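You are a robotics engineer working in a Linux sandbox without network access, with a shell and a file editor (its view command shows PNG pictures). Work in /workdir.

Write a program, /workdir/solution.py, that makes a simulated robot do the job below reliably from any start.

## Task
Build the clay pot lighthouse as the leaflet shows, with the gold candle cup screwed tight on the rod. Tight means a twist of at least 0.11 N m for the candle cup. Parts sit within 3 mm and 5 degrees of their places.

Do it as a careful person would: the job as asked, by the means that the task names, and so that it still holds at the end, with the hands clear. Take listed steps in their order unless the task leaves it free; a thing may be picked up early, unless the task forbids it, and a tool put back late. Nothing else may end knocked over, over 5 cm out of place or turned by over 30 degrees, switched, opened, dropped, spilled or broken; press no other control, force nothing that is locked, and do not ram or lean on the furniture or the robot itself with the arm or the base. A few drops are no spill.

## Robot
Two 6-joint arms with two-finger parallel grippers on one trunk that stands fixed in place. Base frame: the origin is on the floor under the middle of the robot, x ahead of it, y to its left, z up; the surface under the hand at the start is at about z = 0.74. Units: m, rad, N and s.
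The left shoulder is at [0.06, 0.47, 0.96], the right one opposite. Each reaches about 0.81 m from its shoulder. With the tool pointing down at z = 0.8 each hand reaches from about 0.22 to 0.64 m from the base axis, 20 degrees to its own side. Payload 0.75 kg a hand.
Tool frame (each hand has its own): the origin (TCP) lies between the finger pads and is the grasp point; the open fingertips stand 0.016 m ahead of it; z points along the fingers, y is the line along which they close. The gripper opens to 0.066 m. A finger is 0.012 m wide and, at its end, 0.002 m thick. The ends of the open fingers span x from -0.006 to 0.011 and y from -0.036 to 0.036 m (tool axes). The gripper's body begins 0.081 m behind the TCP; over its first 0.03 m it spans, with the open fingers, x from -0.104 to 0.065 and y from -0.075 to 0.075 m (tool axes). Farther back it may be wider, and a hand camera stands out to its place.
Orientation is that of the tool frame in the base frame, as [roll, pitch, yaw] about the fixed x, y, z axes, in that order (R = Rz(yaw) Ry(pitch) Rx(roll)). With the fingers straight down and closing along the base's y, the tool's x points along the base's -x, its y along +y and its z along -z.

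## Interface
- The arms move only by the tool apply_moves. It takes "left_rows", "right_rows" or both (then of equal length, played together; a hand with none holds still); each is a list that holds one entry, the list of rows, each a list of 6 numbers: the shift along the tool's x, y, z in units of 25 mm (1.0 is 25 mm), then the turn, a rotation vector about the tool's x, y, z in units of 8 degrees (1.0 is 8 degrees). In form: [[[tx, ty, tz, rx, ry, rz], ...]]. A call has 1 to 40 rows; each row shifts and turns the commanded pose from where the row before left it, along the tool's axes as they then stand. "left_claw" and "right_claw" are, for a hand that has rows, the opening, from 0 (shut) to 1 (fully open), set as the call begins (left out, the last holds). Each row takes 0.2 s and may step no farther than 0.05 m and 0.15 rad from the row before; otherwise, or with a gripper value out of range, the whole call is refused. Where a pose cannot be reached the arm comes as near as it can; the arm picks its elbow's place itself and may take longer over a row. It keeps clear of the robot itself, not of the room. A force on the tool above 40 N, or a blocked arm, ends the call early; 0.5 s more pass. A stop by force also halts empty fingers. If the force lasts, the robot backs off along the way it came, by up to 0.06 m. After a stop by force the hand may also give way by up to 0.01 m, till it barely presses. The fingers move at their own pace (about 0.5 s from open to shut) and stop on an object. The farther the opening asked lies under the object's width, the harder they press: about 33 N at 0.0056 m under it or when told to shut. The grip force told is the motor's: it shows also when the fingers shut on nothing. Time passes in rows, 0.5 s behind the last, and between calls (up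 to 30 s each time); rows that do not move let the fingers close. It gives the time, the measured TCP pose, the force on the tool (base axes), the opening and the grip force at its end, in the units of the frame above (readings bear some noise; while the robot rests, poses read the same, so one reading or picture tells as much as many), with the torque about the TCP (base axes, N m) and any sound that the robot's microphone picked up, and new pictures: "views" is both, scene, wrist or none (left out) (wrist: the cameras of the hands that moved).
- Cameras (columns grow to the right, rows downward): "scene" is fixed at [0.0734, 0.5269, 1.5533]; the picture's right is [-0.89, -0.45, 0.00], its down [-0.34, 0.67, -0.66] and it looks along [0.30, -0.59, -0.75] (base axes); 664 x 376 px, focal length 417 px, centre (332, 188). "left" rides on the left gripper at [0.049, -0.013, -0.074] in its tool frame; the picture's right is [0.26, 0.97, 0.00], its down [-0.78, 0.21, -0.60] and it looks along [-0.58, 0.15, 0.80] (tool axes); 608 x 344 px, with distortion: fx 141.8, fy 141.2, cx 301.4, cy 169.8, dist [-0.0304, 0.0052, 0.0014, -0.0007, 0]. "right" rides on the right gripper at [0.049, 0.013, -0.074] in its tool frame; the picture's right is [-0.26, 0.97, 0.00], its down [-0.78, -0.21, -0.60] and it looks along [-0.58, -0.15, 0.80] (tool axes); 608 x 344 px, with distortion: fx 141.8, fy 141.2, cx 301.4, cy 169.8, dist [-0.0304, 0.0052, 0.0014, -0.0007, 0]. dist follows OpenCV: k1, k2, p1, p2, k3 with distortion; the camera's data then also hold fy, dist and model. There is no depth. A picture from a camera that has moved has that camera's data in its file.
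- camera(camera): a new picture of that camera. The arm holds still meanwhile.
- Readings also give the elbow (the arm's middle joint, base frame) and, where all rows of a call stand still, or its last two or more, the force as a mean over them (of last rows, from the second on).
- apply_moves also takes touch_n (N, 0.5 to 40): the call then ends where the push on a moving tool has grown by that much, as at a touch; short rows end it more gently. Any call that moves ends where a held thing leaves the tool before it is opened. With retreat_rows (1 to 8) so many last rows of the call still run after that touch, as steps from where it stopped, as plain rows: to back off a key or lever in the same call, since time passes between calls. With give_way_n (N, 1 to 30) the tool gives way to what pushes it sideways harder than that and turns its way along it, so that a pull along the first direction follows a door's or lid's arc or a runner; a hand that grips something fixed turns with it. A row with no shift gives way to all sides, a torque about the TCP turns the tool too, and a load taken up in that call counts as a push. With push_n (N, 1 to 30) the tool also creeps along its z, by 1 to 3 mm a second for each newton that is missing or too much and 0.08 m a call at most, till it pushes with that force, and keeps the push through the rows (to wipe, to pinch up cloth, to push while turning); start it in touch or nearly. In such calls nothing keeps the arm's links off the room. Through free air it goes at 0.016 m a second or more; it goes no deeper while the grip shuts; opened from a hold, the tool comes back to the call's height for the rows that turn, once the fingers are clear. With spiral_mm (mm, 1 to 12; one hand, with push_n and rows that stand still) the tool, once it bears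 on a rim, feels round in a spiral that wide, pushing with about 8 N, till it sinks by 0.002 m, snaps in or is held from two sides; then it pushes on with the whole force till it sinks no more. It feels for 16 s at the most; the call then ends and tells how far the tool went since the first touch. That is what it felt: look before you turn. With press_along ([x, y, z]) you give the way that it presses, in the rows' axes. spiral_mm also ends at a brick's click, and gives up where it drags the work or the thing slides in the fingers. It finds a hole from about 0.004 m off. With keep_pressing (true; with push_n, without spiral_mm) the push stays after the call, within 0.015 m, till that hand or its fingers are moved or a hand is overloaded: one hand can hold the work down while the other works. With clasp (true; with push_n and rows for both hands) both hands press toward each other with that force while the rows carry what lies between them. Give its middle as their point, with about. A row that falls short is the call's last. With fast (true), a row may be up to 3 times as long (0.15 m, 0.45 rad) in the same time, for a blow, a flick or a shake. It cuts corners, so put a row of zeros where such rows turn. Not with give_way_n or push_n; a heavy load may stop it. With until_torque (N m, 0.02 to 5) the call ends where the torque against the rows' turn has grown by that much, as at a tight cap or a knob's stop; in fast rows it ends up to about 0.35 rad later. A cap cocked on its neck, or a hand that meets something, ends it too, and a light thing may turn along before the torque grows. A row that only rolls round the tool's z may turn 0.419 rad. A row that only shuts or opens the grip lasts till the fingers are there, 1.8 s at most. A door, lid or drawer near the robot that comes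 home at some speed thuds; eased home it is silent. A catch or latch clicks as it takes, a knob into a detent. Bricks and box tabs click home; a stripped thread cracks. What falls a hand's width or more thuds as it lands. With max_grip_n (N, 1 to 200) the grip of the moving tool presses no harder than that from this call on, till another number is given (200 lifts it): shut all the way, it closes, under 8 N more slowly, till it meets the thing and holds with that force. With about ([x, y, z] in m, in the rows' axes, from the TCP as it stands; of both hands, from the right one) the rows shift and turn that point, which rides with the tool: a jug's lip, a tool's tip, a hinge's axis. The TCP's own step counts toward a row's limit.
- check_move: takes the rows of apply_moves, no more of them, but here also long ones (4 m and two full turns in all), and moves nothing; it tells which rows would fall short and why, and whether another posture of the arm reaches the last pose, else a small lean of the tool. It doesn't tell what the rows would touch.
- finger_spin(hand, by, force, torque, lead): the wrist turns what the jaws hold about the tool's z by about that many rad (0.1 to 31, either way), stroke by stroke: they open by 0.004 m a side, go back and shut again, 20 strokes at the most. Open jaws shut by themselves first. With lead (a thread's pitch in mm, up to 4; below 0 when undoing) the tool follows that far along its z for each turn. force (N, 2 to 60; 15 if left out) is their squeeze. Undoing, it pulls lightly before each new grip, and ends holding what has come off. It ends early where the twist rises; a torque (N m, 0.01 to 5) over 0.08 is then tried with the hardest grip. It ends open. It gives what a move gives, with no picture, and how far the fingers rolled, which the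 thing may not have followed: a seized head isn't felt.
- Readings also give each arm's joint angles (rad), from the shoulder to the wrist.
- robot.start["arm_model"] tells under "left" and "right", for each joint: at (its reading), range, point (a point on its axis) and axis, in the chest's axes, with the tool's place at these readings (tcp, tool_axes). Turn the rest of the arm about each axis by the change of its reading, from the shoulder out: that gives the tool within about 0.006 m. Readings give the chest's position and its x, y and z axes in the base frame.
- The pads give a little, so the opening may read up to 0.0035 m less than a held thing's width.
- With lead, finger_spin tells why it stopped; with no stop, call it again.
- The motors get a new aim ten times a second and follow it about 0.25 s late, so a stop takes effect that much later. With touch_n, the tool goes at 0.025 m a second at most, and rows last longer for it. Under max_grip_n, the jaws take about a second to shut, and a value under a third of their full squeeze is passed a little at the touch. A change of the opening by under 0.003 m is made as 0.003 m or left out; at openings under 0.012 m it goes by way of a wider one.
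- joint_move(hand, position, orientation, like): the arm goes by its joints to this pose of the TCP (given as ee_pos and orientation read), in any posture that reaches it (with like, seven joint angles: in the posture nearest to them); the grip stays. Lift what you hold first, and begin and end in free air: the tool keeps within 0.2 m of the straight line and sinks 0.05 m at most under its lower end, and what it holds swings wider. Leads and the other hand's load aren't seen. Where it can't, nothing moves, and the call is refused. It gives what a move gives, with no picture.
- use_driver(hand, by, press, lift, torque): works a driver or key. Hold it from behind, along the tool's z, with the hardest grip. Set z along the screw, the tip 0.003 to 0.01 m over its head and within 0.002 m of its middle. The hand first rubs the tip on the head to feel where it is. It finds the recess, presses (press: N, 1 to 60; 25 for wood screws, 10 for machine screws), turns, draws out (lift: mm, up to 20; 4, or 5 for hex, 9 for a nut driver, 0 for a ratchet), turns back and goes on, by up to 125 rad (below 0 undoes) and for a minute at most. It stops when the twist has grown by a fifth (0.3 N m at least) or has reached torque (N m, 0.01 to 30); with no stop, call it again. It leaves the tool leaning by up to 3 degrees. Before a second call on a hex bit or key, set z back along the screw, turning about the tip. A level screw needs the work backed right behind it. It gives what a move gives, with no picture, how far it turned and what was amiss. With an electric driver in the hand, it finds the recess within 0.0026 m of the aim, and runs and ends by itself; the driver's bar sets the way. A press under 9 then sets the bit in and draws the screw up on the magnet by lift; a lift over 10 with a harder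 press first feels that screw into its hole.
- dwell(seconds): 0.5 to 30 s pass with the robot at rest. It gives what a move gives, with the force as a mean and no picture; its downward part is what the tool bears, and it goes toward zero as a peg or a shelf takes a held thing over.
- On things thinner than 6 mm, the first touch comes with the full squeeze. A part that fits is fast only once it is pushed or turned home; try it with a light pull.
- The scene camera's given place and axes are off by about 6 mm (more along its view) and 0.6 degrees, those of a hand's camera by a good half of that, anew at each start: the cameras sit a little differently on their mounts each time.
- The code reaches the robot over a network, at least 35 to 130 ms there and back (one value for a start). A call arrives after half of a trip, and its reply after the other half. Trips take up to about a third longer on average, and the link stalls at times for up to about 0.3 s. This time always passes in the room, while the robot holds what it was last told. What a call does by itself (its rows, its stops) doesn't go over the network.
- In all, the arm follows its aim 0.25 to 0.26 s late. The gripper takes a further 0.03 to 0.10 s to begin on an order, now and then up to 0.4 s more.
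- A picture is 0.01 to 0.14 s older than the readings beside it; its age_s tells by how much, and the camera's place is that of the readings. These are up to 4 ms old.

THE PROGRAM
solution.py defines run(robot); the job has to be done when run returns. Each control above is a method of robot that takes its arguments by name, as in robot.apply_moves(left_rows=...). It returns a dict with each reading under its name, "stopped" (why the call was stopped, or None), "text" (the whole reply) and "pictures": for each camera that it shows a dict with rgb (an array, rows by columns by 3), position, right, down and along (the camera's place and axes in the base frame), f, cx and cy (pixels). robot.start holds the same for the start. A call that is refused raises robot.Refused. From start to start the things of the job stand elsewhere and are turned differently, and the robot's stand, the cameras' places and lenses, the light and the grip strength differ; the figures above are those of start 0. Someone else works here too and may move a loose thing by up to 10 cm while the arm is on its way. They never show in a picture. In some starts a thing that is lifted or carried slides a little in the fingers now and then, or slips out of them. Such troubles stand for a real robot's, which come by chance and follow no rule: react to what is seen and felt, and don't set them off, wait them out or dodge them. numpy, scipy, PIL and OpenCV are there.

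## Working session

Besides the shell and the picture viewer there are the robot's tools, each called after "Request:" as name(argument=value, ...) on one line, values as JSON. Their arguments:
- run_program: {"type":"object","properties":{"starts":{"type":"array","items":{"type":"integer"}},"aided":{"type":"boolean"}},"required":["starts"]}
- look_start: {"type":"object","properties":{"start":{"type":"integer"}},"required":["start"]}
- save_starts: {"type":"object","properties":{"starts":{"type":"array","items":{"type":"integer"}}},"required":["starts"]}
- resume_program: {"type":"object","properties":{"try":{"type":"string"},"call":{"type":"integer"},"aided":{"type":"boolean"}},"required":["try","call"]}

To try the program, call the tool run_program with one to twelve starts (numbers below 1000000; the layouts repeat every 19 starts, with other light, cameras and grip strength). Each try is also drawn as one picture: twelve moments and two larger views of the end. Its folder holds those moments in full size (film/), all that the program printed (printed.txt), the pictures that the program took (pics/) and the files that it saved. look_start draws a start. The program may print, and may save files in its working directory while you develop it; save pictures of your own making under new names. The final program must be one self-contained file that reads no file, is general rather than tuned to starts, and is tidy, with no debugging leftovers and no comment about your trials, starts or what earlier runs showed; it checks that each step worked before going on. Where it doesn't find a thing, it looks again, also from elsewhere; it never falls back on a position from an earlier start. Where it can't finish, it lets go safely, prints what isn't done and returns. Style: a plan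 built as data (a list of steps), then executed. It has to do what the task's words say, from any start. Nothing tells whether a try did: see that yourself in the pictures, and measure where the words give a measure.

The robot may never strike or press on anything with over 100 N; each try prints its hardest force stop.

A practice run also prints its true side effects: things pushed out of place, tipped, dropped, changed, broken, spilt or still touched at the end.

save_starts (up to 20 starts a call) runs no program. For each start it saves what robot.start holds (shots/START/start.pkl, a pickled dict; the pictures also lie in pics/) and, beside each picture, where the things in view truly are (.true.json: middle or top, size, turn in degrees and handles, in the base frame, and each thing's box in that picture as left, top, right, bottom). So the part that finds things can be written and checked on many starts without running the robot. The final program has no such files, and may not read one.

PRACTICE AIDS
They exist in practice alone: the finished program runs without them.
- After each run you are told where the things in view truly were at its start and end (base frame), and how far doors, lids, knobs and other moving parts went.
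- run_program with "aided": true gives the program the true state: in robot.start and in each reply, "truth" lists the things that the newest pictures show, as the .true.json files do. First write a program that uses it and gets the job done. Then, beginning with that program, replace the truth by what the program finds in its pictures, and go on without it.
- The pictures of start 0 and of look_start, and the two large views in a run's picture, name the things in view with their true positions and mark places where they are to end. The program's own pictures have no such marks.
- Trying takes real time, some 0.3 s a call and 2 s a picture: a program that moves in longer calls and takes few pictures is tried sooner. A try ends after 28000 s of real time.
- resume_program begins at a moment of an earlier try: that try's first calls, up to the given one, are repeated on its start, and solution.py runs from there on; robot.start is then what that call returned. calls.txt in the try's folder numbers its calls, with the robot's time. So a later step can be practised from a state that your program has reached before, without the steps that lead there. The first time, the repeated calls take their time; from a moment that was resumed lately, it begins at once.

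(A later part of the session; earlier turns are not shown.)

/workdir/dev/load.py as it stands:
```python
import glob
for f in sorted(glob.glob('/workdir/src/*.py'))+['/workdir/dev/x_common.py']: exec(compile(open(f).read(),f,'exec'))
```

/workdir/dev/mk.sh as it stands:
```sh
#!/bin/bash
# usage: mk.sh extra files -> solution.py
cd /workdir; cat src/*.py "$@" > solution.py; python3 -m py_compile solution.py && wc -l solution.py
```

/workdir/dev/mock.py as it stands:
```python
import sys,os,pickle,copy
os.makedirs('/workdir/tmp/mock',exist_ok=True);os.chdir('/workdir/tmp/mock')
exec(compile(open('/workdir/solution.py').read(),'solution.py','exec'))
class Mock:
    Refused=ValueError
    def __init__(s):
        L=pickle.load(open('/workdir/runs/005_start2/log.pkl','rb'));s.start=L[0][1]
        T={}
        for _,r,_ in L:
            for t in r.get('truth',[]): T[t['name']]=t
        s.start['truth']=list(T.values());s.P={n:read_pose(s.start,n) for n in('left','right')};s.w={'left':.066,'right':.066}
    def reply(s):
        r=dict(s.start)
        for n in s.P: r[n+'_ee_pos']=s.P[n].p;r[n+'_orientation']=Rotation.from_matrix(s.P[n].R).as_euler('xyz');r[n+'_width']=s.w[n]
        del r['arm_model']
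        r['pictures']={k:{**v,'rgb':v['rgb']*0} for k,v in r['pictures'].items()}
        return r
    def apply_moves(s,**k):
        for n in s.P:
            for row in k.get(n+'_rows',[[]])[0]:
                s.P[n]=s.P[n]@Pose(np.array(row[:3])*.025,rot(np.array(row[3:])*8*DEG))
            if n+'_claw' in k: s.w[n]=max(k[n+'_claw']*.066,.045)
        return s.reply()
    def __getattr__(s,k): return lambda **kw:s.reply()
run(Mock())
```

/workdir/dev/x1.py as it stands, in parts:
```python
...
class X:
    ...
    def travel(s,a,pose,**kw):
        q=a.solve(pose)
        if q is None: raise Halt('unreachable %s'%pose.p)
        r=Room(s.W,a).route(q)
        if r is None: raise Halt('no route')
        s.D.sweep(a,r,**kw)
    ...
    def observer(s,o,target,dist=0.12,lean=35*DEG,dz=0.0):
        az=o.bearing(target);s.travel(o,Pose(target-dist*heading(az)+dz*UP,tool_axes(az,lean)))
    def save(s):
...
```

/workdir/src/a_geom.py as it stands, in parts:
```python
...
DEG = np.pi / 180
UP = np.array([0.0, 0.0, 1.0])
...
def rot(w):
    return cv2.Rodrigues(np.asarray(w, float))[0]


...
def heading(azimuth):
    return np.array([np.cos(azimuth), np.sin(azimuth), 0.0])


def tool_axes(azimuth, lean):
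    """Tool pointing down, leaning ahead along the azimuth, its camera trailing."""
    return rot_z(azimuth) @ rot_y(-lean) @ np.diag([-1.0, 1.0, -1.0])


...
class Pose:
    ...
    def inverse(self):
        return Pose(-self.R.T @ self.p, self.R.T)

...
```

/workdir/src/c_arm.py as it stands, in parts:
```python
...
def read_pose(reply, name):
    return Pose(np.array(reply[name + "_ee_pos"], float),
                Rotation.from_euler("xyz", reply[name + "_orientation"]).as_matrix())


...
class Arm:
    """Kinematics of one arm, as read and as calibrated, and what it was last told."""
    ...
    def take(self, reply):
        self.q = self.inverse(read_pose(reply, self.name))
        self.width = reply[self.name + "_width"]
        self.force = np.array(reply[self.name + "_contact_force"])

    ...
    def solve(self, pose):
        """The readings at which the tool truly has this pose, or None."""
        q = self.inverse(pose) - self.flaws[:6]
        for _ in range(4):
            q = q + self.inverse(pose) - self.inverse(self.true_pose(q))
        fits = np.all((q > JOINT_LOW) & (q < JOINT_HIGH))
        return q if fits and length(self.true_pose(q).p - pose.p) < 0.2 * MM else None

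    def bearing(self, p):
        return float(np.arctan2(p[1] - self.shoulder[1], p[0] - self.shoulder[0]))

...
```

```bash
cd /workdir; python3 - <<'E'
p='/workdir/dev/x1.py';s=open(p).read()
s=s.replace("az=o.bearing(target);s.travel(o,Pose(target-dist*heading(az)+dz*UP,tool_axes(az,lean)))","""az=o.bearing(target);p=target-dist*heading(az)+dz*UP
        while lean>0 and o.solve(Pose(p,tool_axes(az,lean+2*DEG))) is None: lean-=DEG
        s.travel(o,Pose(p,tool_axes(az,lean)))""")
open(p,'w').write(s)
E
dev/mk.sh dev/x_common.py dev/x1.py dev/x1a.py; time python3 dev/mock.py 2>&1 | grep -v look | cut -c1-150 | grep -v "^  \(down\|truth\)" | tail -50
```

```text
1032 solution.py
  rel [22.364  0.    57.55 ] [-0.423 -0.    -0.906] 0.045
  over err mm [-0.01   0.014 -0.372] deg [ 0.036  0.025 -0.   ] F [-1.1  0.4  0.4] w 0.045 calls 25
  rel [22.364  0.    57.55 ] [-0.423 -0.    -0.906] 0.045
  in err mm [-0.005  0.006  0.033] deg [ 0.001  0.    -0.   ] F [-1.1  0.4  0.4] w 0.045 calls 27
  settled err mm [-0.005  0.006  0.033] deg [ 0.001  0.    -0.   ] F [-1.1  0.4  0.4] w 0.045 calls 27
  in err mm [-0.002  0.003  0.013] deg [ 0.  0. -0.] F [-1.1  0.4  0.4] w 0.045 calls 29
  settled err mm [-0.002  0.003  0.013] deg [ 0.  0. -0.] F [-1.1  0.4  0.4] w 0.045 calls 29
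  through err mm [-0.001  0.001  0.005] deg [ 0.  0. -0.] F [-1.1  0.4  0.4] w 0.045 calls 31
===== white
  hover err mm [0.447 0.464 1.036] deg [ 0.074 -0.124  0.047] F [-0.3  0.2  0.2] w 0.066 calls 62
  settled err mm [0.177 0.225 0.406] deg [ 0.051 -0.029 -0.019] F [-0.3  0.2  0.2] w 0.066 calls 64
  shut err mm [0.177 0.225 0.406] deg [ 0.051 -0.029 -0.019] F [-0.3  0.2  0.2] w 0.045 calls 67
  grip 0.1
  rel [11.373  0.054 48.534] [-0.258 -0.    -0.966]
  rel [11.373  0.054 48.534] [-0.258 -0.    -0.966] 0.045
  over err mm [0.017 0.02  0.13 ] deg [ 0.01  -0.008 -0.   ] F [-0.3  0.2  0.2] w 0.045 calls 75
  rel [11.373  0.054 48.534] [-0.258 -0.    -0.966] 0.045
  in err mm [0.01  0.012 0.052] deg [ 0.004 -0.003 -0.   ] F [-0.3  0.2  0.2] w 0.045 calls 77
  settled err mm [0.01  0.012 0.052] deg [ 0.004 -0.003 -0.   ] F [-0.3  0.2  0.2] w 0.045 calls 77
  in err mm [0.004 0.005 0.021] deg [ 0.002 -0.001 -0.   ] F [-0.3  0.2  0.2] w 0.045 calls 79
  settled err mm [0.004 0.005 0.021] deg [ 0.002 -0.001 -0.   ] F [-0.3  0.2  0.2] w 0.045 calls 79
  through err mm [0.002 0.002 0.008] deg [ 0.001 -0.001 -0.   ] F [-0.3  0.2  0.2] w 0.045 calls 81
===== blue
  hover err mm [0.    0.001 0.002] deg [ 0. -0. -0.] F [-0.3  0.2  0.2] w 0.066 calls 112
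  settled err mm [0.    0.    0.001] deg [ 0. -0.  0.] F [-0.3  0.2  0.2] w 0.066 calls 114
  shut err mm [0.    0.    0.001] deg [ 0. -0. -0.] F [-0.3  0.2  0.2] w 0.045 calls 117
  grip 0.1
  rel [ 9.988  0.    42.079] [-0.259 -0.    -0.966]
  rel [ 9.988  0.    42.079] [-0.259 -0.    -0.966] 0.045
  over err mm [0. 0. 0.] deg [ 0. -0. -0.] F [-0.3  0.2  0.2] w 0.045 calls 125
  rel [ 9.988  0.    42.079] [-0.259 -0.    -0.966] 0.045
  in err mm [0. 0. 0.] deg [ 0. -0. -0.] F [-0.3  0.2  0.2] w 0.045 calls 127
  settled err mm [0. 0. 0.] deg [ 0. -0. -0.] F [-0.3  0.2  0.2] w 0.045 calls 127
  in err mm [0. 0. 0.] deg [ 0. -0. -0.] F [-0.3  0.2  0.2] w 0.045 calls 129
  settled err mm [0. 0. 0.] deg [ 0. -0. -0.] F [-0.3  0.2  0.2] w 0.045 calls 129
  through err mm [0. 0. 0.] deg [ 0. -0.  0.] F [-0.3  0.2  0.2] w 0.045 calls 131
===== saucer
  hover err mm [0. 0. 0.] deg [-0.  0. -0.] F [-0.3  0.2  0.2] w 0.066 calls 162
  settled err mm [0. 0. 0.] deg [-0.  0. -0.] F [-0.3  0.2  0.2] w 0.066 calls 164
  shut err mm [0. 0. 0.] deg [-0.  0. -0.] F [-0.3  0.2  0.2] w 0.045 calls 167
  grip 0.1
  rel [ 4.165 -0.    20.347] [-0.259 -0.    -0.966]
  rel [ 4.165 -0.    20.347] [-0.259 -0.    -0.966] 0.045
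  over err mm [-0. -0.  0.] deg [-0.  0. -0.] F [-0.3  0.2  0.2] w 0.045 calls 175
  rel [ 4.165 -0.    20.347] [-0.259 -0.    -0.966] 0.045
  in err mm [-0. -0.  0.] deg [-0.  0. -0.] F [-0.3  0.2  0.2] w 0.045 calls 177
  settled err mm [-0. -0.  0.] deg [-0.  0. -0.] F [-0.3  0.2  0.2] w 0.045 calls 177
  in err mm [-0. -0.  0.] deg [-0.  0.  0.] F [-0.3  0.2  0.2] w 0.045 calls 179
  settled err mm [-0. -0.  0.] deg [-0.  0.  0.] F [-0.3  0.2  0.2] w 0.045 calls 179
  through err mm [-0. -0.  0.] deg [-0.  0. -0.] F [-0.3  0.2  0.2] w 0.045 calls 181
real	0m12.417s
user	0m12.100s
sys	0m1.158s
```

Request:
run_program(starts=[2], aided=true)

```text
start 2: the program ran to its end; ended at 272 s after 218 calls; force stops 0; side effects: none; picture: runs/007_start2/film.png
truly, at the start (base frame, m): lighthouse base middle [0.425, -0.042, 0.83], turned -91.0 degrees; large red pot middle [0.504, 0.202, 0.777], turned 145.0 degrees; medium white pot middle [0.358, -0.183, 0.773], turned -37.0 degrees; small blue pot middle [0.308, -0.061, 0.769], turned 45.0 degrees; gallery saucer middle [0.47, -0.197, 0.755], turned 23.0 degrees; battery candle middle [0.532, -0.391, 0.756], turned 174.0 degrees; lantern tube middle [0.391, 0.116, 0.779], turned 28.0 degrees; lighthouse roof middle [0.414, -0.384, 0.761], turned -23.0 degrees; candle cup middle [0.402, 0.251, 0.751], turned -112.0 degrees; lighthouse project board middle [0.505, -0.043, 0.744], turned -91.0 degrees; lighthouse leaflet middle [0.678, -0.046, 0.882], turned -91.0 degrees
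truly, at the end (base frame, m): lighthouse base middle [0.425, -0.042, 0.83], turned -91.0 degrees; large red pot middle [0.425, -0.043, 0.797], turned 122.0 degrees; medium white pot middle [0.426, -0.042, 0.841], turned -31.0 degrees; small blue pot middle [0.425, -0.041, 0.877], turned 36.0 degrees; gallery saucer middle [0.424, -0.041, 0.903], turned 38.0 degrees; battery candle middle [0.532, -0.391, 0.756], turned 174.0 degrees; lantern tube middle [0.391, 0.116, 0.779], turned 28.0 degrees; lighthouse roof middle [0.414, -0.384, 0.761], turned -23.0 degrees; candle cup middle [0.402, 0.251, 0.751], turned -112.0 degrees; teal t-shirt middle [0.478, -0.588, 0.772], its own corners (two of the hem, then the upper outer ends) [[0.453, -0.616, 0.741], [0.464, -0.557, 0.741], [0.448, -0.498, 0.741], [0.523, -0.633, 0.741]], the middle of its top edge [0.493, -0.565, 0.801], 19% lying open
whi+1.00/1 bas+0.88/1 red+0.88/1 tub+1.00/1 cup+0.85/0
  look 195 l  blu+0.97/2 whi+0.98/0 bas+0.87/5 sau+0.95/4 red+0.98/3 can+0.94/0 tub+1.00/0
  rel [ 5.495 -0.185 20.649] [-0.251 -0.005 -0.968] 0.0586
  in err mm [ 0.101 -0.018  2.84 ] deg [0.261 0.005 0.085] F [8.  9.5 0.6] w 0.0586 calls 196
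  settled err mm [-0.409 -0.404 -1.279] deg [-0.134  0.068 -0.019] F [8.4 9.4 0.9] w 0.0586 calls 202
  look 203 r  sau+0.95/1 bas+0.89/2
  look 203 l  bas+0.82/1 sau+0.97/1
  in err mm [ 0.013 -0.386  3.245] deg [ 0.234 -0.271  0.322] F [-1.8 -2.4  0.1] w 0.0586 calls 204
  settled err mm [0.01  0.108 0.299] deg [-0.134  0.071 -0.028] F [-5.8 -6.4 -0.5] w 0.0586 calls 207
  look 208 r  sau+0.94/1 bas+0.92/5
  look 208 l  bas+0.81/2 sau+0.96/2
  truth saucer [0.424, -0.043, 0.915] 0 [0.909, 0.922] est [425.032 -41.968 910.65 ] [-0.001 -0.003  1.   ]
  truth base [0.425, -0.042, 0.83] 0 [0.749, 0.91] est [424.69  -42.597 747.611] [0.002 0.003 1.   ]
  through err mm [ 0.223 -0.876 -4.062] deg [-0.55   0.468 -0.064] F [ 0.3  0.1 10.3] w 0.0586 calls 209
  look 210 r  sau+0.94/2 bas+0.84/2
  look 210 l  sau+0.94/1 bas+0.86/4
  truth saucer [0.424, -0.042, 0.903] 0 [0.897, 0.909] est [424.909 -41.074 898.038] [-0.008 -0.009  1.   ]
  truth base [0.425, -0.042, 0.83] 0 [0.749, 0.91] est [424.69  -42.597 747.607] [0.002 0.003 1.   ]
  down 142 err mm [-0.392 -1.259 -7.148] deg [-0.767  0.628 -0.061] F [-1.5 -0.5 10. ] w 0.0586 calls 211
  look 212 r  sau+0.97/7 blu+1.00/0 whi+0.97/1 bas+0.87/7 red+0.90/1 tub+0.98/1
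  look 212 l  blu+0.96/0 whi+0.96/0 sau+0.93/4 bas+0.86/8 red+1.00/1 can+0.95/0 tub+1.00/8
  truth saucer [0.425, -0.041, 0.903] 0 [0.897, 0.909] est [425.539 -40.632 897.188] [-0.01  -0.013  1.   ]
  truth base [0.425, -0.042, 0.83] 0 [0.749, 0.91] est [424.698 -42.591 747.596] [0.002 0.003 1.   ]
  look 214 r  sau+0.91/0 blu+0.98/0 whi+0.89/2 bas+0.83/10 red+0.96/1 tub+1.00/1
  look 214 l  blu+0.98/0 whi+0.96/0 sau+0.88/2 bas+0.88/8 red+1.00/1 can+0.94/0 tub+1.00/2
  truth saucer [0.424, -0.041, 0.903] 0 [0.897, 0.909] est [424.889 -40.683 897.953] [-0.    -0.011  1.   ]
  look 216 r  sau+0.93/3 blu+1.00/0 whi+1.00/0 bas+0.84/1 red+0.95/0 tub+1.00/1 can-0.52/0
  look 216 l  blu+0.98/0 whi+1.00/0 sau+0.93/1 bas+0.80/11 red+1.00/1 can+0.95/0 tub+1.00/3
  truth saucer [0.424, -0.041, 0.903] 0 [0.897, 0.909] est [425.004 -40.684 898.006] [ 0.    -0.008  1.   ]
  truth base [0.425, -0.042, 0.83] 0 [0.749, 0.91] est [424.766 -42.566 747.573] [0.002 0.003 1.   ]
```

```bash
cd /workdir; grep -v "look" runs/007_start2/printed.txt | cut -c1-170 | head -120
```

```text
===== red
  hover err mm [-0.859  0.2   -0.535] deg [ 0.197 -0.076 -0.128] F [-0.9  0.1 -3.1] w 0.066 calls 9
  down err mm [-0.483  0.735  0.548] deg [ 0.274 -0.161 -0.036] F [ 2.3 -0.8  3. ] w 0.066 calls 11
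  settled err mm [0.58  0.083 0.496] deg [-0.03   0.018  0.092] F [-5.9  3.2  1.2] w 0.066 calls 17
  truth red [0.504, 0.202, 0.777] 0 [0.749, 0.805] est [504.403 202.112 749.131] [-0.003 -0.002  1.   ]
  shut err mm [-0.303 -0.099  1.064] deg [ 0.148 -0.088 -0.081] F [-4.9  3.   1.1] w 0.049 calls 20
  grip 9.6
  rel [22.048  0.069 56.69 ] [-0.421 -0.006 -0.907]
  rel [21.295 -0.121 56.7  ] [-0.421  0.003 -0.907] 0.049
  truth red [0.504, 0.202, 0.837] 0 [0.809, 0.865] est [505.129 202.921 809.232] [0.006 0.    1.   ]
  over err mm [ 0.13  -0.556  0.641] deg [ 0.2    0.023 -0.196] F [ 11.1 -13.9   0.9] w 0.049 calls 31
  rel [21.297 -0.127 56.766] [-0.421  0.001 -0.907] 0.049
  in err mm [-0.864  1.059 -3.149] deg [0.053 0.281 0.326] F [ 0.4 -3.   2.4] w 0.049 calls 33
  settled err mm [-0.643 -0.292 -0.03 ] deg [ 0.117 -0.13  -0.279] F [-3.9  4.7 -1. ] w 0.049 calls 39
  in err mm [-0.626 -1.2    0.567] deg [-0.138  0.128  0.065] F [ 1.7 -1.5  2.5] w 0.049 calls 41
  settled err mm [-0.658 -0.517 -0.561] deg [-0.199  0.215  0.111] F [ 1.6 -1.7  2.2] w 0.049 calls 47
  truth red [0.424, -0.042, 0.887] 0 [0.859, 0.915] est [425.475 -40.85  860.704] [-0.004 -0.003  1.   ]
  truth base [0.425, -0.042, 0.83] 0 [0.749, 0.91] est [424.677 -42.076 748.142] [0.002 0.004 1.   ]
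  through err mm [ 0.166  0.227 -2.925] deg [0.154 0.067 0.044] F [ 3.1 -1.6  2.9] w 0.049 calls 49
  truth red [0.424, -0.044, 0.873] 0 [0.844, 0.901] est [424.546 -42.087 846.131] [-0.001  0.003  1.   ]
  truth base [0.425, -0.042, 0.83] 0 [0.749, 0.91] est [424.676 -42.06  748.12 ] [0.002 0.004 1.   ]
  down 80 err mm [-0.167 -0.501 -2.667] deg [-0.213 -0.055 -0.104] F [ 2.1 -2.3  2.1] w 0.049 calls 51
  down 65 err mm [-0.135 -0.662 -2.792] deg [-0.218 -0.041 -0.101] F [ 2.4 -3.   2. ] w 0.049 calls 52
  down 50 err mm [-0.283 -0.329 -1.987] deg [-0.206 -0.082  0.15 ] F [ 1.3 -2.1  2.6] w 0.049 calls 53
  down 35 err mm [ 0.048 -0.586 -3.018] deg [-0.157 -0.038  0.083] F [ 2.2 -2.   2.5] w 0.049 calls 54
  down 31 err mm [ 0.036 -0.818 -3.205] deg [-0.074 -0.06   0.093] F [ 2.7 -2.8  1.6] w 0.049 calls 55
  down 27 err mm [ 0.092 -0.56  -3.411] deg [-0.068 -0.069  0.121] F [ 2.  -1.6  2.6] w 0.049 calls 56
  down 23 err mm [ 0.096 -1.187 -0.44 ] deg [-0.411 -0.273  0.114] F [-3.6  5.3  2.7] w 0.049 calls 57
  down 19 err mm [-0.407  0.259 -3.63 ] deg [-0.089 -0.045  0.203] F [-0.7  1.   4.2] w 0.049 calls 58
  down 15 err mm [-1.334  0.761 -7.019] deg [0.407 0.427 0.221] F [ 1.5 -1.6 11.8] w 0.0493 calls 59
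  truth red [0.424, -0.044, 0.797] 0 [0.769, 0.825] est [425.485 -43.119 769.761] [-0.006  0.005  1.   ]
  truth base [0.424, -0.043, 0.83] 0 [0.749, 0.91] est [424.53  -42.067 747.972] [0.002 0.002 1.   ]
  truth red [0.425, -0.044, 0.797] 0 [0.769, 0.825] est [424.702 -42.719 769.43 ] [-0.001 -0.003  1.   ]
  truth red [0.425, -0.044, 0.797] 0 [0.769, 0.825] est [424.729 -42.625 769.576] [-0.003 -0.003  1.   ]
  truth base [0.424, -0.043, 0.83] 0 [0.749, 0.91] est [424.596 -42.101 748.004] [0.002 0.001 1.   ]
===== white
  hover err mm [ 0.131 -0.288 -0.404] deg [-0.146 -0.248  0.44 ] F [ 5.6  5.2 -4.5] w 0.066 calls 75
  down err mm [-0.039  1.219  1.1  ] deg [ 0.185  0.019 -0.19 ] F [1.3 1.2 2.5] w 0.066 calls 77
  settled err mm [-0.024  0.51   0.589] deg [ 0.026  0.108 -0.206] F [-0.4 -0.2 -4.1] w 0.066 calls 79
  truth white [0.358, -0.183, 0.773] 0 [0.749, 0.797] est [ 358.137 -182.058  750.087] [-0.001 -0.003  1.   ]
  shut err mm [-1.831 -1.631 -1.73 ] deg [-0.429  0.57  -0.351] F [1.8 1.3 0.8] w 0.0431 calls 82
  grip 9.7
  rel [15.091  0.125 49.77 ] [-0.268 -0.003 -0.963]
  rel [13.389 -0.358 50.224] [-0.286 -0.002 -0.958] 0.0431
  truth white [0.36, -0.181, 0.833] 1 [0.809, 0.858] est [ 361.211 -180.286  810.337] [0.008 0.009 1.   ]
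  over err mm [0.191 0.403 1.079] deg [ 0.364 -0.127 -0.19 ] F [6.8 9.6 0.7] w 0.0431 calls 90
  rel [13.517 -0.373 49.948] [-0.285  0.002 -0.959] 0.0431
  in err mm [-0.203 -0.001  3.078] deg [ 0.147 -0.121 -0.112] F [1.6 1.4 2. ] w 0.0431 calls 92
  settled err mm [ 0.78  -0.182 -0.006] deg [-0.192 -0.332 -0.098] F [ 0.4  0.4 -4.5] w 0.0428 calls 98
  in err mm [ 0.15  -0.344  0.06 ] deg [-0.189 -0.116 -0.194] F [ 7.4  9.  -0.3] w 0.0428 calls 100
  settled err mm [ 0.15  -0.344  0.06 ] deg [-0.189 -0.116 -0.194] F [ 7.4  9.  -0.3] w 0.0428 calls 100
  truth white [0.424, -0.043, 0.89] 2 [0.865, 0.915] est [424.627 -41.947 868.102] [0.003 0.    1.   ]
  truth base [0.424, -0.043, 0.83] 0 [0.749, 0.91] est [424.762 -42.601 747.809] [0.001 0.003 1.   ]
  through err mm [0.193 0.396 0.005] deg [0.043 0.052 0.239] F [1.4 1.  2.6] w 0.0428 calls 102
  truth white [0.424, -0.043, 0.873] 2 [0.848, 0.898] est [424.667 -43.073 850.689] [0.003 0.004 1.   ]
  truth base [0.424, -0.043, 0.83] 0 [0.749, 0.91] est [424.811 -42.609 747.815] [0.001 0.004 1.   ]
  down 88 err mm [-0.363 -0.182  1.149] deg [ 0.363 -0.221 -0.185] F [1.6 1.5 2.9] w 0.0428 calls 104
  down 87 err mm [0.867 0.81  1.137] deg [-0.1  -0.05  0.26] F [ 7.9  9.2 -2.4] w 0.0428 calls 105
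  down 83 err mm [-0.688 -0.716 -3.318] deg [-0.369  0.496 -0.086] F [-1.6 -1.5  2. ] w 0.0428 calls 106
  down 79 err mm [0.988 0.995 1.249] deg [ 0.14   0.038 -0.206] F [-1.9 -3.3  1.2] w 0.0428 calls 107
  down 75 err mm [-0.284 -0.685 -2.27 ] deg [-0.346  0.18  -0.163] F [-1.6 -1.7  1.6] w 0.0428 calls 108
  down 71 err mm [ 0.525  0.616 -0.448] deg [-0.266  0.099 -0.063] F [1.1 0.  3.2] w 0.0428 calls 109
  down 67 err mm [-0.934 -0.805 -4.189] deg [-0.412  0.45  -0.136] F [-7.6 -8.6  4.6] w 0.0428 calls 110
  down 63 err mm [-1.513 -1.114 -7.407] deg [-0.626  0.639 -0.088] F [ 1.2  0.  12.9] w 0.0431 calls 111
  truth white [0.426, -0.042, 0.841] 0 [0.817, 0.865] est [426.79  -40.923 818.073] [-0.01  -0.009  1.   ]
  truth base [0.425, -0.042, 0.83] 0 [0.749, 0.911] est [424.769 -42.611 747.78 ] [0.001 0.004 1.   ]
  truth white [0.426, -0.042, 0.841] 0 [0.817, 0.865] est [426.322 -41.058 818.233] [0.008 0.006 1.   ]
  truth white [0.426, -0.042, 0.841] 0 [0.817, 0.865] est [426.208 -41.128 818.256] [0.004 0.003 1.   ]
  truth base [0.425, -0.042, 0.83] 0 [0.749, 0.91] est [424.813 -42.571 747.7  ] [0.001 0.004 1.   ]
===== blue
  hover err mm [-0.093  0.029  0.853] deg [ 0.051 -0.026  0.443] F [ 0.1  0.2 -4.1] w 0.066 calls 124
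  down err mm [0.72  1.059 0.792] deg [ 0.099 -0.037 -0.045] F [0.5 0.2 3.8] w 0.066 calls 126
  settled err mm [0.323 1.359 0.885] deg [ 0.082  0.041 -0.09 ] F [-3.2 -6.   2.2] w 0.066 calls 132
  truth blue [0.308, -0.061, 0.769] 0 [0.749, 0.789] est [308.487 -60.72  750.115] [-0.002 -0.002  1.   ]
  shut err mm [ 0.188 -0.754  0.227] deg [ 0.03  -0.046  0.065] F [-1.6 -2.3  1.8] w 0.0384 calls 135
  grip 10.1
  rel [10.354 -0.578 41.746] [-0.255  0.001 -0.967]
  rel [ 9.653 -0.271 42.289] [-0.274  0.005 -0.962] 0.0384
  truth blue [0.309, -0.06, 0.828] 0 [0.808, 0.848] est [309.083 -58.855 808.977] [0.002 0.021 1.   ]
  over err mm [ 0.56  -0.465 -0.12 ] deg [ 0.054  0.002 -0.298] F [0.6 1.9 2.6] w 0.0384 calls 143
  rel [ 9.534 -0.3   42.342] [-0.268  0.005 -0.963] 0.0384
  in err mm [-1.306  0.27   0.142] deg [ 0.027  0.027 -0.233] F [0.6 1.9 2. ] w 0.0384 calls 145
  settled err mm [ 0.414 -1.336 -1.025] deg [-0.09  -0.259  0.103] F [0.8 2.1 2.2] w 0.0384 calls 151
  in err mm [0.463 1.214 1.7  ] deg [ 0.102 -0.323  0.224] F [ 8.4 10.3 -1. ] w 0.0384 calls 153
  settled err mm [ 0.545 -1.247 -1.374] deg [-0.39   0.41   0.147] F [ 8.2 10.1 -0.8] w 0.0384 calls 159
  truth blue [0.424, -0.041, 0.896] 1 [0.876, 0.917] est [424.647 -40.689 877.534] [-0.008 -0.006  1.   ]
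  truth base [0.425, -0.042, 0.83] 0 [0.749, 0.91] est [424.718 -42.581 747.67 ] [0.002 0.004 1.   ]
  through err mm [-0.005  0.747  0.505] deg [ 0.069  0.053 -0.052] F [-4.6 -5.1  0.3] w 0.0384 calls 161
  truth blue [0.424, -0.043, 0.877] 1 [0.857, 0.898] est [424.996 -42.837 858.524] [ 0.004 -0.002  1.   ]
  truth base [0.425, -0.042, 0.83] 0 [0.749, 0.91] est [424.718 -42.585 747.676] [0.002 0.004 1.   ]
  down 107 err mm [-0.429  0.246 -3.386] deg [-0.004  0.081 -0.067] F [-2.3 -2.8  4.5] w 0.0384 calls 163
  down 103 err mm [-1.279 -1.078 -7.137] deg [-0.44   0.538  0.043] F [ 2.   1.4 12. ] w 0.0384 calls 164
  truth blue [0.425, -0.042, 0.877] 0 [0.857, 0.897] est [426.46  -40.662 858.121] [-0.007 -0.006  1.   ]
  truth base [0.425, -0.042, 0.83] 0 [0.749, 0.911] est [424.689 -42.582 747.644] [0.002 0.003 1.   ]
  truth blue [0.425, -0.042, 0.877] 0 [0.857, 0.897] est [426.451 -41.022 857.805] [-0.001  0.002  1.   ]
  truth blue [0.425, -0.042, 0.877] 0 [0.857, 0.897] est [426.378 -41.039 857.894] [-0.004  0.     1.   ]
  truth base [0.425, -0.042, 0.83] 0 [0.749, 0.91] est [424.686 -42.544 747.604] [0.002 0.003 1.   ]
===== saucer
  hover err mm [0.432 0.653 0.496] deg [-0.012  0.308 -0.073] F [-4.4 -3.3  3. ] w 0.066 calls 175
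  down err mm [ 0.996 -2.388  0.229] deg [-0.592 -0.232  0.533] F [-4.4 -2.5  3. ] w 0.066 calls 177
  settled err mm [-0.139  0.029 -0.507] deg [ 0.168  0.031 -0.192] F [-0.7 -0.2 -4.9] w 0.066 calls 183
  truth saucer [0.47, -0.197, 0.755] 0 [0.749, 0.761] est [ 470.545 -196.865  748.844] [0. 0. 1.]
  shut err mm [-1.458 -0.631 -1.849] deg [ 0.052  0.121 -0.194] F [1.4 2.  0.7] w 0.0586 calls 186
  grip 10.3
  rel [ 6.242  0.371 21.664] [-0.26  -0.002 -0.965]
  rel [ 5.616 -0.102 20.157] [-0.254  0.002 -0.967] 0.0586
  truth saucer [0.47, -0.197, 0.814] 0 [0.808, 0.82] est [ 471.098 -197.174  809.096] [-0.005  0.003  1.   ]
  over err mm [-0.311  0.161  0.489] deg [0.358 0.066 0.054] F [1.2 1.2 2.2] w 0.0586 calls 194
  rel [ 5.495 -0.185 20.649] [-0.251 -0.005 -0.968] 0.0586
  in err mm [ 0.101 -0.018  2.84 ] deg [0.261 0.005 0.085] F [8.  9.5 0.6] w 0.0586 calls 196
  settled err mm [-0.409 -0.404 -1.279] deg [-0.134  0.068 -0.019] F [8.4 9.4 0.9] w 0.0586 calls 202
  in err mm [ 0.013 -0.386  3.245] deg [ 0.234 -0.271  0.322] F [-1.8 -2.4  0.1] w 0.0586 calls 204
  settled err mm [0.01  0.108 0.299] deg [-0.134  0.071 -0.028] F [-5.8 -6.4 -0.5] w 0.0586 calls 207
  truth saucer [0.424, -0.043, 0.915] 0 [0.909, 0.922] est [425.032 -41.968 910.65 ] [-0.001 -0.003  1.   ]
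  truth base [0.425, -0.042, 0.83] 0 [0.749, 0.91] est [424.69  -42.597 747.611] [0.002 0.003 1.   ]
  through err mm [ 0.223 -0.876 -4.062] deg [-0.55   0.468 -0.064] F [ 0.3  0.1 10.3] w 0.0586 calls 209
  truth saucer [0.424, -0.042, 0.903] 0 [0.897, 0.909] est [424.909 -41.074 898.038] [-0.008 -0.009  1.   ]
  truth base [0.425, -0.042, 0.83] 0 [0.749, 0.91] est [424.69  -42.597 747.607] [0.002 0.003 1.   ]
  down 142 err mm [-0.392 -1.259 -7.148] deg [-0.767  0.628 -0.061] F [-1.5 -0.5 10. ] w 0.0586 calls 211
  truth saucer [0.425, -0.041, 0.903] 0 [0.897, 0.909] est [425.539 -40.632 897.188] [-0.01  -0.013  1.   ]
```

View /workdir/runs/007_start2/film.png

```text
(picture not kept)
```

```bash
cd /workdir; cat > dev/fric.py <<'E'
exec(open('/workdir/dev/load.py').read())
import sys
def series(path):
    L=pickle.load(open(path,'rb'));s=L[0][2];A={n:Arm(n,s) for n in('left','right')};out={n:[] for n in A}
    for i,(k,kw,r) in enumerate(L):
        if 'left_ee_pos' not in r: continue
        for n,a in A.items():
            cm=[]
            for row in kw.get(n+'_rows',[[]])[0]:
                a.aim=a.aim@Pose(np.array(row[:3])*.025,rot(np.array(row[3:])*8*DEG));cm.append(a.inverse(a.aim))
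            if k!='apply_moves' and k!='start' and kw.get('hand')==n or r['stopped'] and cm: a.aim=read_pose(r,n)
            a.take(r);out[n].append((i,r['clock'],np.array(cm),a.inverse(a.aim),a.q.copy(),np.array(r[n+'_joint angles'])[[0,1,3,4,5,6]],a.force))
    return out
if __name__=='__main__':
    S=series(sys.argv[1]);n=sys.argv[2];pc=pq=None
    for i,t,cm,c,q,qj,F in S[n]:
        if pc is not None and int(sys.argv[3])<=i<=int(sys.argv[4]):
            f=lambda v:' '.join('%6.1f'%x for x in v*1e3)
            print('%3d %5.1f %2d'%(i,t,len(cm)),'dc',f(c-pc),'| dq',f(q-pq),'| lag',f(c-q))
        pc,pq=c,q
E
python3 dev/fric.py runs/007_start2/log.pkl right 123 165;python3 dev/fric.py runs/007_start2/log.pkl left 8 60
```

```text
123 155.5  1 dc   -1.8    0.6   -3.6    0.0    1.6   -0.0 | dq   -1.9    2.6   -4.6    1.3    6.1   -4.7 | lag   -0.5   14.1   -7.3    2.8   -4.8    4.0
124 156.3  1 dc   -0.7  -37.9   -0.8    0.0  -10.7   14.9 | dq   -0.4    0.7   -2.0   -3.4   -4.1   19.7 | lag   -0.7  -24.5   -6.1    6.2  -11.5   -0.8
125 157.2  1 dc    0.0    0.0    0.0    0.0    0.0    0.0 | dq   -0.1   -0.9    0.4    0.0   -1.4   -0.2 | lag   -0.6  -23.6   -6.5    6.2  -10.0   -0.6
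126 158.9  5 dc    0.0   90.1   23.6    1.5  -62.7  -14.0 | dq    0.2   51.1   14.1    3.9  -63.0  -11.7 | lag   -0.8   15.4    3.0    3.8   -9.7   -2.9
127 159.7  1 dc   -0.0    0.4  -13.9    0.0    8.3   -0.0 | dq   -0.2    3.0   -1.6   -5.7    3.6    1.7 | lag   -0.6   12.8   -9.4    9.5   -5.0   -4.5
128 160.5  1 dc   -0.0  -38.8   -1.8    0.2   -7.1   -0.0 | dq   -0.2   -0.6   -5.0    2.6   -1.4   -0.5 | lag   -0.4  -25.4   -6.1    7.1  -10.6   -4.1
129 161.4  1 dc   -0.0   -1.0   13.0    2.1   -0.0   -0.0 | dq   -2.6   -1.7    1.9   10.0   -2.2  -10.9 | lag    2.2  -24.7    4.9   -0.8   -8.4    6.8
130 162.4  1 dc    3.0    0.0   -0.0  -10.3    6.1    7.0 | dq    1.1   -0.6    5.5  -13.0   -3.1   16.6 | lag    4.2  -24.2   -0.7    1.9    0.8   -2.9
131 163.4  1 dc    1.1   38.4  -11.7    6.3    3.1   -6.7 | dq    1.2   -0.0   -0.6    1.4    3.8   -8.7 | lag    4.0   14.3  -11.7    6.9    0.1   -0.9
132 164.2  1 dc    0.3    0.3   -2.9    3.0    0.8    0.0 | dq   -0.1   -0.4    0.8    3.7   -2.5    0.7 | lag    4.4   15.0  -15.5    6.2    3.4   -1.7
133 165.0  1 dc    0.0    0.0    0.0    0.0    0.0    0.0 | dq    0.4    0.4   -1.2   -0.2    0.8    0.5 | lag    4.0   14.6  -14.2    6.3    2.6   -2.2
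134 168.1  3 dc    0.0   -0.0    0.0    0.0   -0.0   -0.0 | dq    1.6    2.1   -7.2    1.4    5.0    3.4 | lag    2.4   12.5   -7.0    4.9   -2.4   -5.6
135 169.3  3 dc    0.0   -0.0    0.0    0.0   -0.0    0.0 | dq   -0.1    0.6   -0.6    0.0    0.1   -0.1 | lag    2.5   11.9   -6.4    4.9   -2.4   -5.5
136 171.5  8 dc   -3.5 -158.0  -39.0   -7.9  157.8    7.8 | dq    2.8 -114.6  -39.8  -11.6  158.4   13.1 | lag   -3.8  -31.4   -5.5    8.6   -3.0  -10.9
137 172.3  1 dc    0.0    0.0    0.0    0.0    0.0    0.0 | dq    0.1   -1.0    0.5   -0.1   -1.5    0.1 | lag   -3.9  -30.4   -6.0    8.7   -1.6  -11.0
138 174.9  9 dc -156.5  172.0 -671.4    7.5  527.0   -2.6 | dq -158.1  128.8 -662.8   13.3  527.1   -7.4 | lag   -2.3   12.8  -14.6    2.9   -1.6   -6.1
139 177.6  0 dc    0.0    0.0    0.0    0.0    0.0    0.0 | dq   -0.9    1.7   -5.3    0.2    1.6   -0.9 | lag   -1.4   11.1   -9.3    2.7   -3.2   -5.2
140 178.4  1 dc    0.0    0.0    0.0    0.0    0.0    0.0 | dq   -0.0    0.6   -1.3   -0.0    0.7    0.0 | lag   -1.3   10.5   -8.0    2.7   -4.0   -5.2
141 179.9  0 dc    0.0    0.0    0.0    0.0    0.0    0.0 | dq   -0.2    0.9   -1.5    0.0    0.6   -0.2 | lag   -1.2    9.6   -6.5    2.7   -4.6   -5.1
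142 180.7  1 dc    0.0    0.0    0.0    0.0    0.0    0.0 | dq    0.0   -0.0   -0.3   -0.0    0.3    0.0 | lag   -1.2    9.6   -6.2    2.7   -4.9   -5.1
143 182.1  3 dc   -6.7   11.0   71.4   -0.3  -73.6    0.3 | dq   -4.3    7.5   59.1   -0.8  -66.5   -4.0 | lag   -3.6   13.1    6.1    3.2  -12.1   -0.8
144 183.0  1 dc    0.0    0.0    0.0    0.0    0.0    0.0 | dq   -0.1   -0.1    1.6    0.0   -1.4   -0.2 | lag   -3.4   13.2    4.5    3.1  -10.7   -0.6
145 185.0  6 dc   -0.4   24.0   83.6    0.2 -107.4   -2.5 | dq   -3.2   26.7   78.3    1.5 -104.9   -3.8 | lag   -0.7   10.6    9.8    1.9  -13.1    0.7
146 185.8  1 dc    3.4  -42.0    2.5    0.0   -1.0    4.2 | dq   -0.0    1.4    5.8    2.9   -9.3    0.3 | lag    2.8  -32.8    6.5   -1.0   -4.8    4.5
147 186.6  1 dc    1.5   -2.5  -20.3    0.2   11.0    4.0 | dq    0.4   -1.2   -1.9   -0.2    7.1    0.7 | lag    3.9  -34.0  -11.9   -0.6   -0.9    7.9
148 187.8  1 dc    1.3   -1.7    0.0   -2.4   -0.0    3.6 | dq    1.1    0.2  -12.4    1.2    9.1    2.7 | lag    4.1  -36.0    0.5   -4.2  -10.0    8.8
149 188.6  1 dc    0.6   -1.8   19.3   -3.1   -6.5    0.0 | dq    1.2   -6.2   18.4   -4.2  -11.3    5.6 | lag    3.5  -31.6    1.5   -3.1   -5.2    3.2
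150 189.4  1 dc    0.0   46.4  -19.2    0.0    6.8    0.0 | dq    1.9    3.6  -13.2   -4.6    9.6    2.2 | lag    1.6   11.2   -4.5    1.5   -8.0    1.0
151 190.2  1 dc   -5.3    0.0   15.8    7.8   -5.2   -7.3 | dq   -1.2    2.8   -1.9    7.6    1.1   -2.5 | lag   -2.5    8.4   13.2    1.7  -14.3   -3.8
152 191.0  1 dc    0.0    0.0    0.0    0.0    0.0    0.0 | dq   -0.4    0.0    1.4    0.1   -1.3   -0.5 | lag   -2.1    8.4   11.8    1.5  -12.9   -3.3
153 191.9  1 dc   -0.6  -42.9   10.0   -7.7  -11.0   -1.6 | dq   -2.1   -1.3   16.9   -0.8  -12.5   -0.2 | lag   -0.5  -33.1    5.0   -5.4  -11.4   -4.7
154 192.8  1 dc    5.8    0.0  -16.9   -1.6    0.0    0.0 | dq    1.2    0.5   -8.2   -5.3   -0.1   -3.3 | lag    4.0  -33.6   -3.7   -1.7  -11.3   -1.4
155 193.6  1 dc   -0.0   -0.2   14.3    7.6    0.0    0.0 | dq    2.5   -1.3    5.3   -0.1   -4.0    0.4 | lag    1.5  -32.5    5.2    5.9   -7.3   -1.8
156 194.4  1 dc   -4.8   44.4  -12.0    1.6    5.8    0.0 | dq   -0.9   -0.8    2.3    5.3   -1.4   -1.4 | lag   -2.4   12.7   -9.0    2.2   -0.0   -0.5
157 195.2  1 dc   -0.7    0.8   -2.3   -7.6    3.1    0.0 | dq   -2.1    2.4   -3.8   -4.2    9.6   -2.8 | lag   -1.0   11.2   -7.5   -1.1   -6.5    2.3
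158 196.0  1 dc    5.8  -44.9    0.0    0.0   -9.2   10.4 | dq    3.9    1.2   -2.9   -3.2    0.4   12.9 | lag    0.9  -34.9   -4.6    2.0  -16.1   -0.2
159 196.9  1 dc   -5.2   -1.3   13.4    6.0   -2.9  -11.5 | dq    0.1   -7.9   10.0    2.1  -16.1   -1.4 | lag   -4.4  -28.3   -1.2    6.0   -2.8  -10.3
160 197.7  1 dc    0.0    0.0    0.0    0.0    0.0    0.0 | dq    0.0   -0.6    0.7   -0.0   -0.1    0.0 | lag   -4.4  -27.6   -2.0    6.0   -2.7  -10.3
161 200.0  8 dc   -1.9   61.4   26.7    2.8  -40.0   -4.9 | dq   -3.6   20.8   27.2    2.7  -37.8   -8.6 | lag   -2.7   12.9   -2.5    6.1   -4.9   -6.6
162 201.3  1 dc    0.0    0.0    0.0    0.0    0.0    0.0 | dq   -2.9    1.0   -2.1    8.2    2.2   -4.8 | lag    0.2   11.9   -0.4   -2.1   -7.1   -1.8
163 202.5  1 dc    5.1    4.2    6.3   -6.0  -10.2   10.2 | dq    2.5    0.8   -0.5   -7.0   -2.3    3.9 | lag    2.8   15.4    6.4   -1.1  -15.0    4.5
164 203.7  3 dc    0.0    4.2    6.4    6.8  -10.6   -0.2 | dq    1.0   -1.2    5.1   -2.0  -14.9    3.4 | lag    1.8   20.9    7.6    7.6  -10.6    0.9
165 204.5  1 dc    0.0    0.0    0.0    0.0    0.0    0.0 | dq   -0.6    0.3   -0.4    2.2    0.1   -0.7 | lag    2.3   20.6    8.0    5.4  -10.8    1.6
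  8  11.6  3 dc    8.2   72.3   60.6  -13.3 -123.8   19.0 | dq   11.0   69.5   48.0  -11.2 -129.3   13.4 | lag    2.7   10.2   10.9  -11.4  -11.9   10.3
  9  12.7  1 dc   -8.2  -33.4  -18.9   -2.7   15.1    0.0 | dq   -3.7   -0.0   -5.4    2.3    5.4   -0.7 | lag   -1.7  -23.2   -2.6  -16.4   -2.2   10.9
 10  13.5  1 dc    0.0    0.0    0.0    0.0    0.0    0.0 | dq   -0.1    0.1   -1.5   -4.0    1.5    0.8 | lag   -1.7  -23.3   -1.1  -12.4   -3.7   10.1
 11  14.9  4 dc    6.9   78.1   27.8   -0.3  -69.0    0.1 | dq    0.3   47.5   11.7   12.9  -59.1   -9.1 | lag    4.9    7.4   15.1  -25.6  -13.6   19.3
 12  15.8  1 dc    0.8  -33.4    2.1   -1.3    0.0    6.2 | dq    4.0    1.0    4.1  -17.3   -5.4   16.5 | lag    1.6  -26.9   13.1   -9.6   -8.2    9.0
 13  16.6  1 dc   -6.7   -2.5    0.0    9.8   11.8  -12.1 | dq   -3.2   -0.8    2.1   24.8    2.1  -22.7 | lag   -1.9  -28.7   11.0  -24.7    1.5   19.7
 14  17.4  1 dc    5.1   -2.0  -17.8   -7.4    1.7    8.4 | dq    0.2   -0.0   -4.6   -7.1    8.6    5.2 | lag    3.0  -30.6   -2.1  -25.0   -5.4   22.9
 15  18.3  1 dc   -0.0   -2.0   17.4   -8.2  -13.8    6.8 | dq    0.3   -1.6    1.0   -4.3   -7.5    3.8 | lag    2.7  -31.0   14.3  -28.8  -11.7   25.9
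 16  19.1  1 dc    0.0   -1.0    0.6   -5.6   10.3    4.5 | dq    1.4   -2.8    4.5  -22.7   -1.0   19.3 | lag    1.3  -29.3   10.3  -11.8   -0.4   11.1
 17  19.9  1 dc   -4.8   39.0  -16.8    8.7    1.6   -9.8 | dq   -0.6    1.0   -1.3   12.9    0.5  -12.3 | lag   -2.9    8.7   -5.2  -15.9    0.8   13.7
 18  20.8  1 dc    0.0    0.0    0.0    0.0    0.0    0.0 | dq    0.1    1.3   -0.1   -0.1    0.8    0.2 | lag   -3.0    7.4   -5.1  -15.8   -0.0   13.4
 19  23.2  3 dc    0.0    0.0    0.0    0.0    0.0    0.0 | dq   -1.9    1.1   -3.4   -4.6    2.0    7.9 | lag   -1.1    6.3   -1.7  -11.2   -2.1    5.5
 20  24.4  3 dc    0.0    0.0    0.0    0.0    0.0    0.0 | dq   -0.7    0.0    0.8   11.9   -2.6  -12.5 | lag   -0.4    6.3   -2.6  -23.1    0.6   18.0
 21  26.7  8 dc   -0.2 -153.8  -41.3    1.0  156.9    3.3 | dq    1.0 -114.3  -43.6  -16.5  164.4   23.8 | lag   -1.6  -33.2   -0.2   -5.6   -7.0   -2.5
 22  27.5  1 dc    0.0    0.0    0.0    0.0    0.0    0.0 | dq   -0.0   -0.1   -1.4   -0.2    1.5    0.2 | lag   -1.6  -33.1    1.2   -5.5   -8.5   -2.6
 23  30.5 11 dc  417.4  316.1 -928.5   -6.5  651.0    3.8 | dq  415.0  275.9 -917.7  -13.6  645.8    6.1 | lag    0.8    7.0   -9.6    1.6   -3.3   -5.0
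 24  33.2  0 dc    0.0    0.0    0.0    0.0    0.0    0.0 | dq    0.1    2.7   -4.5    1.2    2.9   -2.8 | lag    0.7    4.3   -5.2    0.4   -6.2   -2.1
 25  34.0  1 dc    0.0    0.0    0.0    0.0    0.0    0.0 | dq    0.1    0.5   -0.8   -0.1    0.4    0.1 | lag    0.5    3.9   -4.3    0.5   -6.6   -2.3
 26  35.2  0 dc    0.0    0.0    0.0    0.0    0.0    0.0 | dq   -0.1   -3.0    6.2    0.6   -5.2   -1.5 | lag    0.7    6.9  -10.6   -0.1   -1.4   -0.8
 27  36.0  1 dc    0.0    0.0    0.0    0.0    0.0    0.0 | dq    0.1    0.4   -0.4   -0.0   -0.0    0.1 | lag    0.5    6.4  -10.2   -0.0   -1.4   -0.9
 28  37.5  3 dc   -5.3    3.7   88.3   -6.1  -89.7    7.3 | dq   -1.8   10.9   58.7   -7.5  -74.0    4.4 | lag   -3.0   -0.8   19.5    1.4  -17.2    2.1
 29  38.4  1 dc    0.0  -39.5    4.6   10.5   -2.9   -6.8 | dq   -1.2   -2.2   16.9    6.1  -12.7   -1.5 | lag   -1.8  -38.1    7.2    5.8   -7.4   -3.3
 30  39.2  1 dc    4.2   -3.8  -22.9    6.8   11.6   -5.9 | dq   -0.2    0.1  -15.8   11.6   11.0   -6.2 | lag    2.7  -42.1    0.1    1.0   -6.8   -3.0
 31  40.0  1 dc    0.6   -3.9   17.4   -0.0   -6.9   -0.0 | dq    0.6  -12.3   20.0    0.1  -13.8   -0.4 | lag    2.7  -33.7   -2.5    0.9    0.1   -2.6
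 32  40.8  1 dc    0.0    0.0    0.0    0.0    0.0    0.0 | dq    0.1   -0.3    0.6   -0.1   -0.3    0.1 | lag    2.6  -33.4   -3.0    1.0    0.4   -2.7
 33  43.2  8 dc    1.1   58.5  140.1   -4.5 -158.3   -3.0 | dq    1.3   24.0  122.0   -1.3 -146.7  -10.1 | lag    2.4    1.2   15.0   -2.2  -11.2    4.5
 34  44.0  1 dc    0.0  -38.6    7.3    0.0   -4.2    0.5 | dq    2.0   -1.0   10.6   -3.2   -7.6    1.3 | lag    0.4  -36.4   11.8    1.0   -7.8    3.6
 35  44.8  1 dc   -5.4   -0.0    1.0    4.2    0.0    2.8 | dq    0.7   -0.6    2.1   -1.6   -1.8    6.0 | lag   -5.6  -35.9   10.7    6.9   -6.0    0.4
 36  45.6  1 dc   -1.7   -0.0    0.0    3.4    2.9    0.0 | dq   -0.7   -0.7    3.4    0.8   -1.9    2.5 | lag   -6.6  -35.1    7.2    9.5   -1.2   -2.0
 37  46.5  1 dc   -1.3   37.8  -13.7    3.0    2.6    0.0 | dq   -2.8    0.8   -2.6    2.4    2.7    0.9 | lag   -5.2    1.8   -3.9   10.1   -1.4   -2.9
 38  47.3  1 dc    8.3    0.0   -0.8    1.5    1.0    0.3 | dq    2.1    0.2    0.1    2.7   -0.5    2.2 | lag    0.9    1.6   -4.8    8.9    0.1   -4.8
 39  48.1  1 dc   -7.9    0.0   -0.9   -0.0    1.3   -4.1 | dq   -3.1    0.2   -2.0    1.5    2.1   -3.5 | lag   -3.9    1.4   -3.6    7.4   -0.6   -5.4
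 40  48.9  1 dc    0.0    0.0    0.0    0.0    0.0    0.0 | dq   -0.9    0.3   -0.5    2.8    0.3   -2.4 | lag   -3.0    1.1   -3.1    4.6   -0.9   -3.1
 41  50.1  1 dc    7.2    2.2   17.9  -12.6  -11.9   -1.8 | dq    1.3   -0.3    8.9   -7.8   -7.3   -3.1 | lag    2.9    3.6    5.9   -0.3   -5.5   -1.7
 42  51.0  1 dc    0.8    1.1  -14.7   11.5    7.4   -0.0 | dq    1.4    6.6  -12.5    5.8   11.1   -3.1 | lag    2.3   -1.9    3.7    5.3   -9.2    1.4
 43  51.8  1 dc   -0.0  -39.1   11.7  -10.2   -5.9    5.0 | dq    0.1   -1.2    8.2   -5.3   -9.0   -0.2 | lag    2.2  -39.8    7.2    0.5   -6.1    6.7
 44  52.6  1 dc    0.0   -2.2   -7.2   -0.0    0.0    3.4 | dq    0.1   -1.8   -1.4   -1.8    2.7    8.6 | lag    2.1  -40.2    1.3    2.3   -8.8    1.6
 45  53.5  1 dc    0.0   -1.1    6.8    8.0    0.3    0.0 | dq    0.2   -1.6   -2.3    7.7   -1.3    1.3 | lag    1.9  -39.6   10.5    2.7   -7.3    0.3
 46  54.3  1 dc   -6.8    0.0    1.8   -7.0   -0.0   -7.0 | dq   -3.1   -1.3    2.0   -1.0   -0.3   -4.1 | lag   -1.8  -38.3   10.3   -3.3   -6.9   -2.6
 47  55.1  1 dc    6.8   39.5    0.6   -1.9   -0.0   -0.0 | dq    2.5    1.1   -0.9   -7.6    2.0   -1.5 | lag    2.5    0.1   11.9    2.4   -9.0   -1.1
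 48  55.9  1 dc    0.0    0.0    0.0    0.0    0.0    0.0 | dq    0.5   -0.3    1.5   -0.9   -1.2   -0.0 | lag    2.0    0.4   10.4    3.3   -7.7   -1.1
 49  58.1  7 dc   -0.3   14.1   33.0    5.8  -46.2    5.0 | dq   -0.2   10.3   30.7    5.9  -44.2    0.3 | lag    1.8    4.2   12.7    3.3   -9.7    3.6
 50  58.9  1 dc    0.0    0.0    0.0    0.0    0.0    0.0 | dq    0.1    0.0    1.0   -0.0   -1.0    0.1 | lag    1.6    4.2   11.7    3.3   -8.7    3.5
 51  60.6  5 dc   -5.0   14.8   24.2   -3.5  -38.7    0.2 | dq   -0.5   17.4   17.5   -3.5  -28.0    2.9 | lag   -2.9    1.6   18.4    3.2  -19.3    0.8
 52  62.2  5 dc    0.0   16.2   21.8    3.8  -37.9   -6.3 | dq   -0.1   14.9   23.6   -0.2  -38.6   -0.1 | lag   -2.8    2.8   16.6    7.2  -18.7   -5.4
 53  63.9  5 dc    0.1   18.1   18.3    0.1  -36.4   -0.2 | dq   -0.8   20.3   16.9    3.8  -36.9   -7.0 | lag   -1.9    0.6   18.1    3.5  -18.2    1.4
 54  65.5  5 dc    5.2   20.0   15.0   -3.5  -35.0    5.1 | dq    0.4   16.0   19.2   -0.9  -36.3    1.9 | lag    2.8    4.6   13.9    0.9  -16.9    4.6
 55  66.7  3 dc   -0.0    6.1    3.7    0.3   -9.8   -0.1 | dq   -0.7    4.5    6.4    2.0  -11.8   -1.8 | lag    3.5    6.2   11.2   -0.8  -14.9    6.3
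 56  67.9  3 dc   -0.0    5.8    3.2   -0.2   -9.0   -0.1 | dq    0.2    6.1    1.9    0.5   -8.0   -0.5 | lag    3.3    5.9   12.5   -1.5  -15.9    6.8
 57  69.2  3 dc   -0.0    5.9    3.0    0.0   -8.9   -0.1 | dq   -0.5   12.1   -0.4   -0.6   -4.7   -0.2 | lag    3.8   -0.3   15.9   -0.8  -20.1    6.9
 58  70.1  1 dc   -0.0    6.0    2.8    0.0   -8.8   -0.1 | dq    0.6    2.9   -0.6    0.8   -9.2   -1.5 | lag    3.2    2.8   19.3   -1.6  -19.6    8.3
 59  71.3  3 dc   -0.0    6.1    2.5    0.0   -8.7   -0.1 | dq   -0.4   -2.1    9.7   -1.5  -19.7   -0.3 | lag    3.5   11.0   12.1   -0.0   -8.6    8.5
 60  72.1  1 dc    0.0    0.0    0.0    0.0    0.0    0.0 | dq    0.0    0.0    0.0    0.0    0.0    0.0 | lag    3.5   11.0   12.1   -0.0   -8.6    8.5
```

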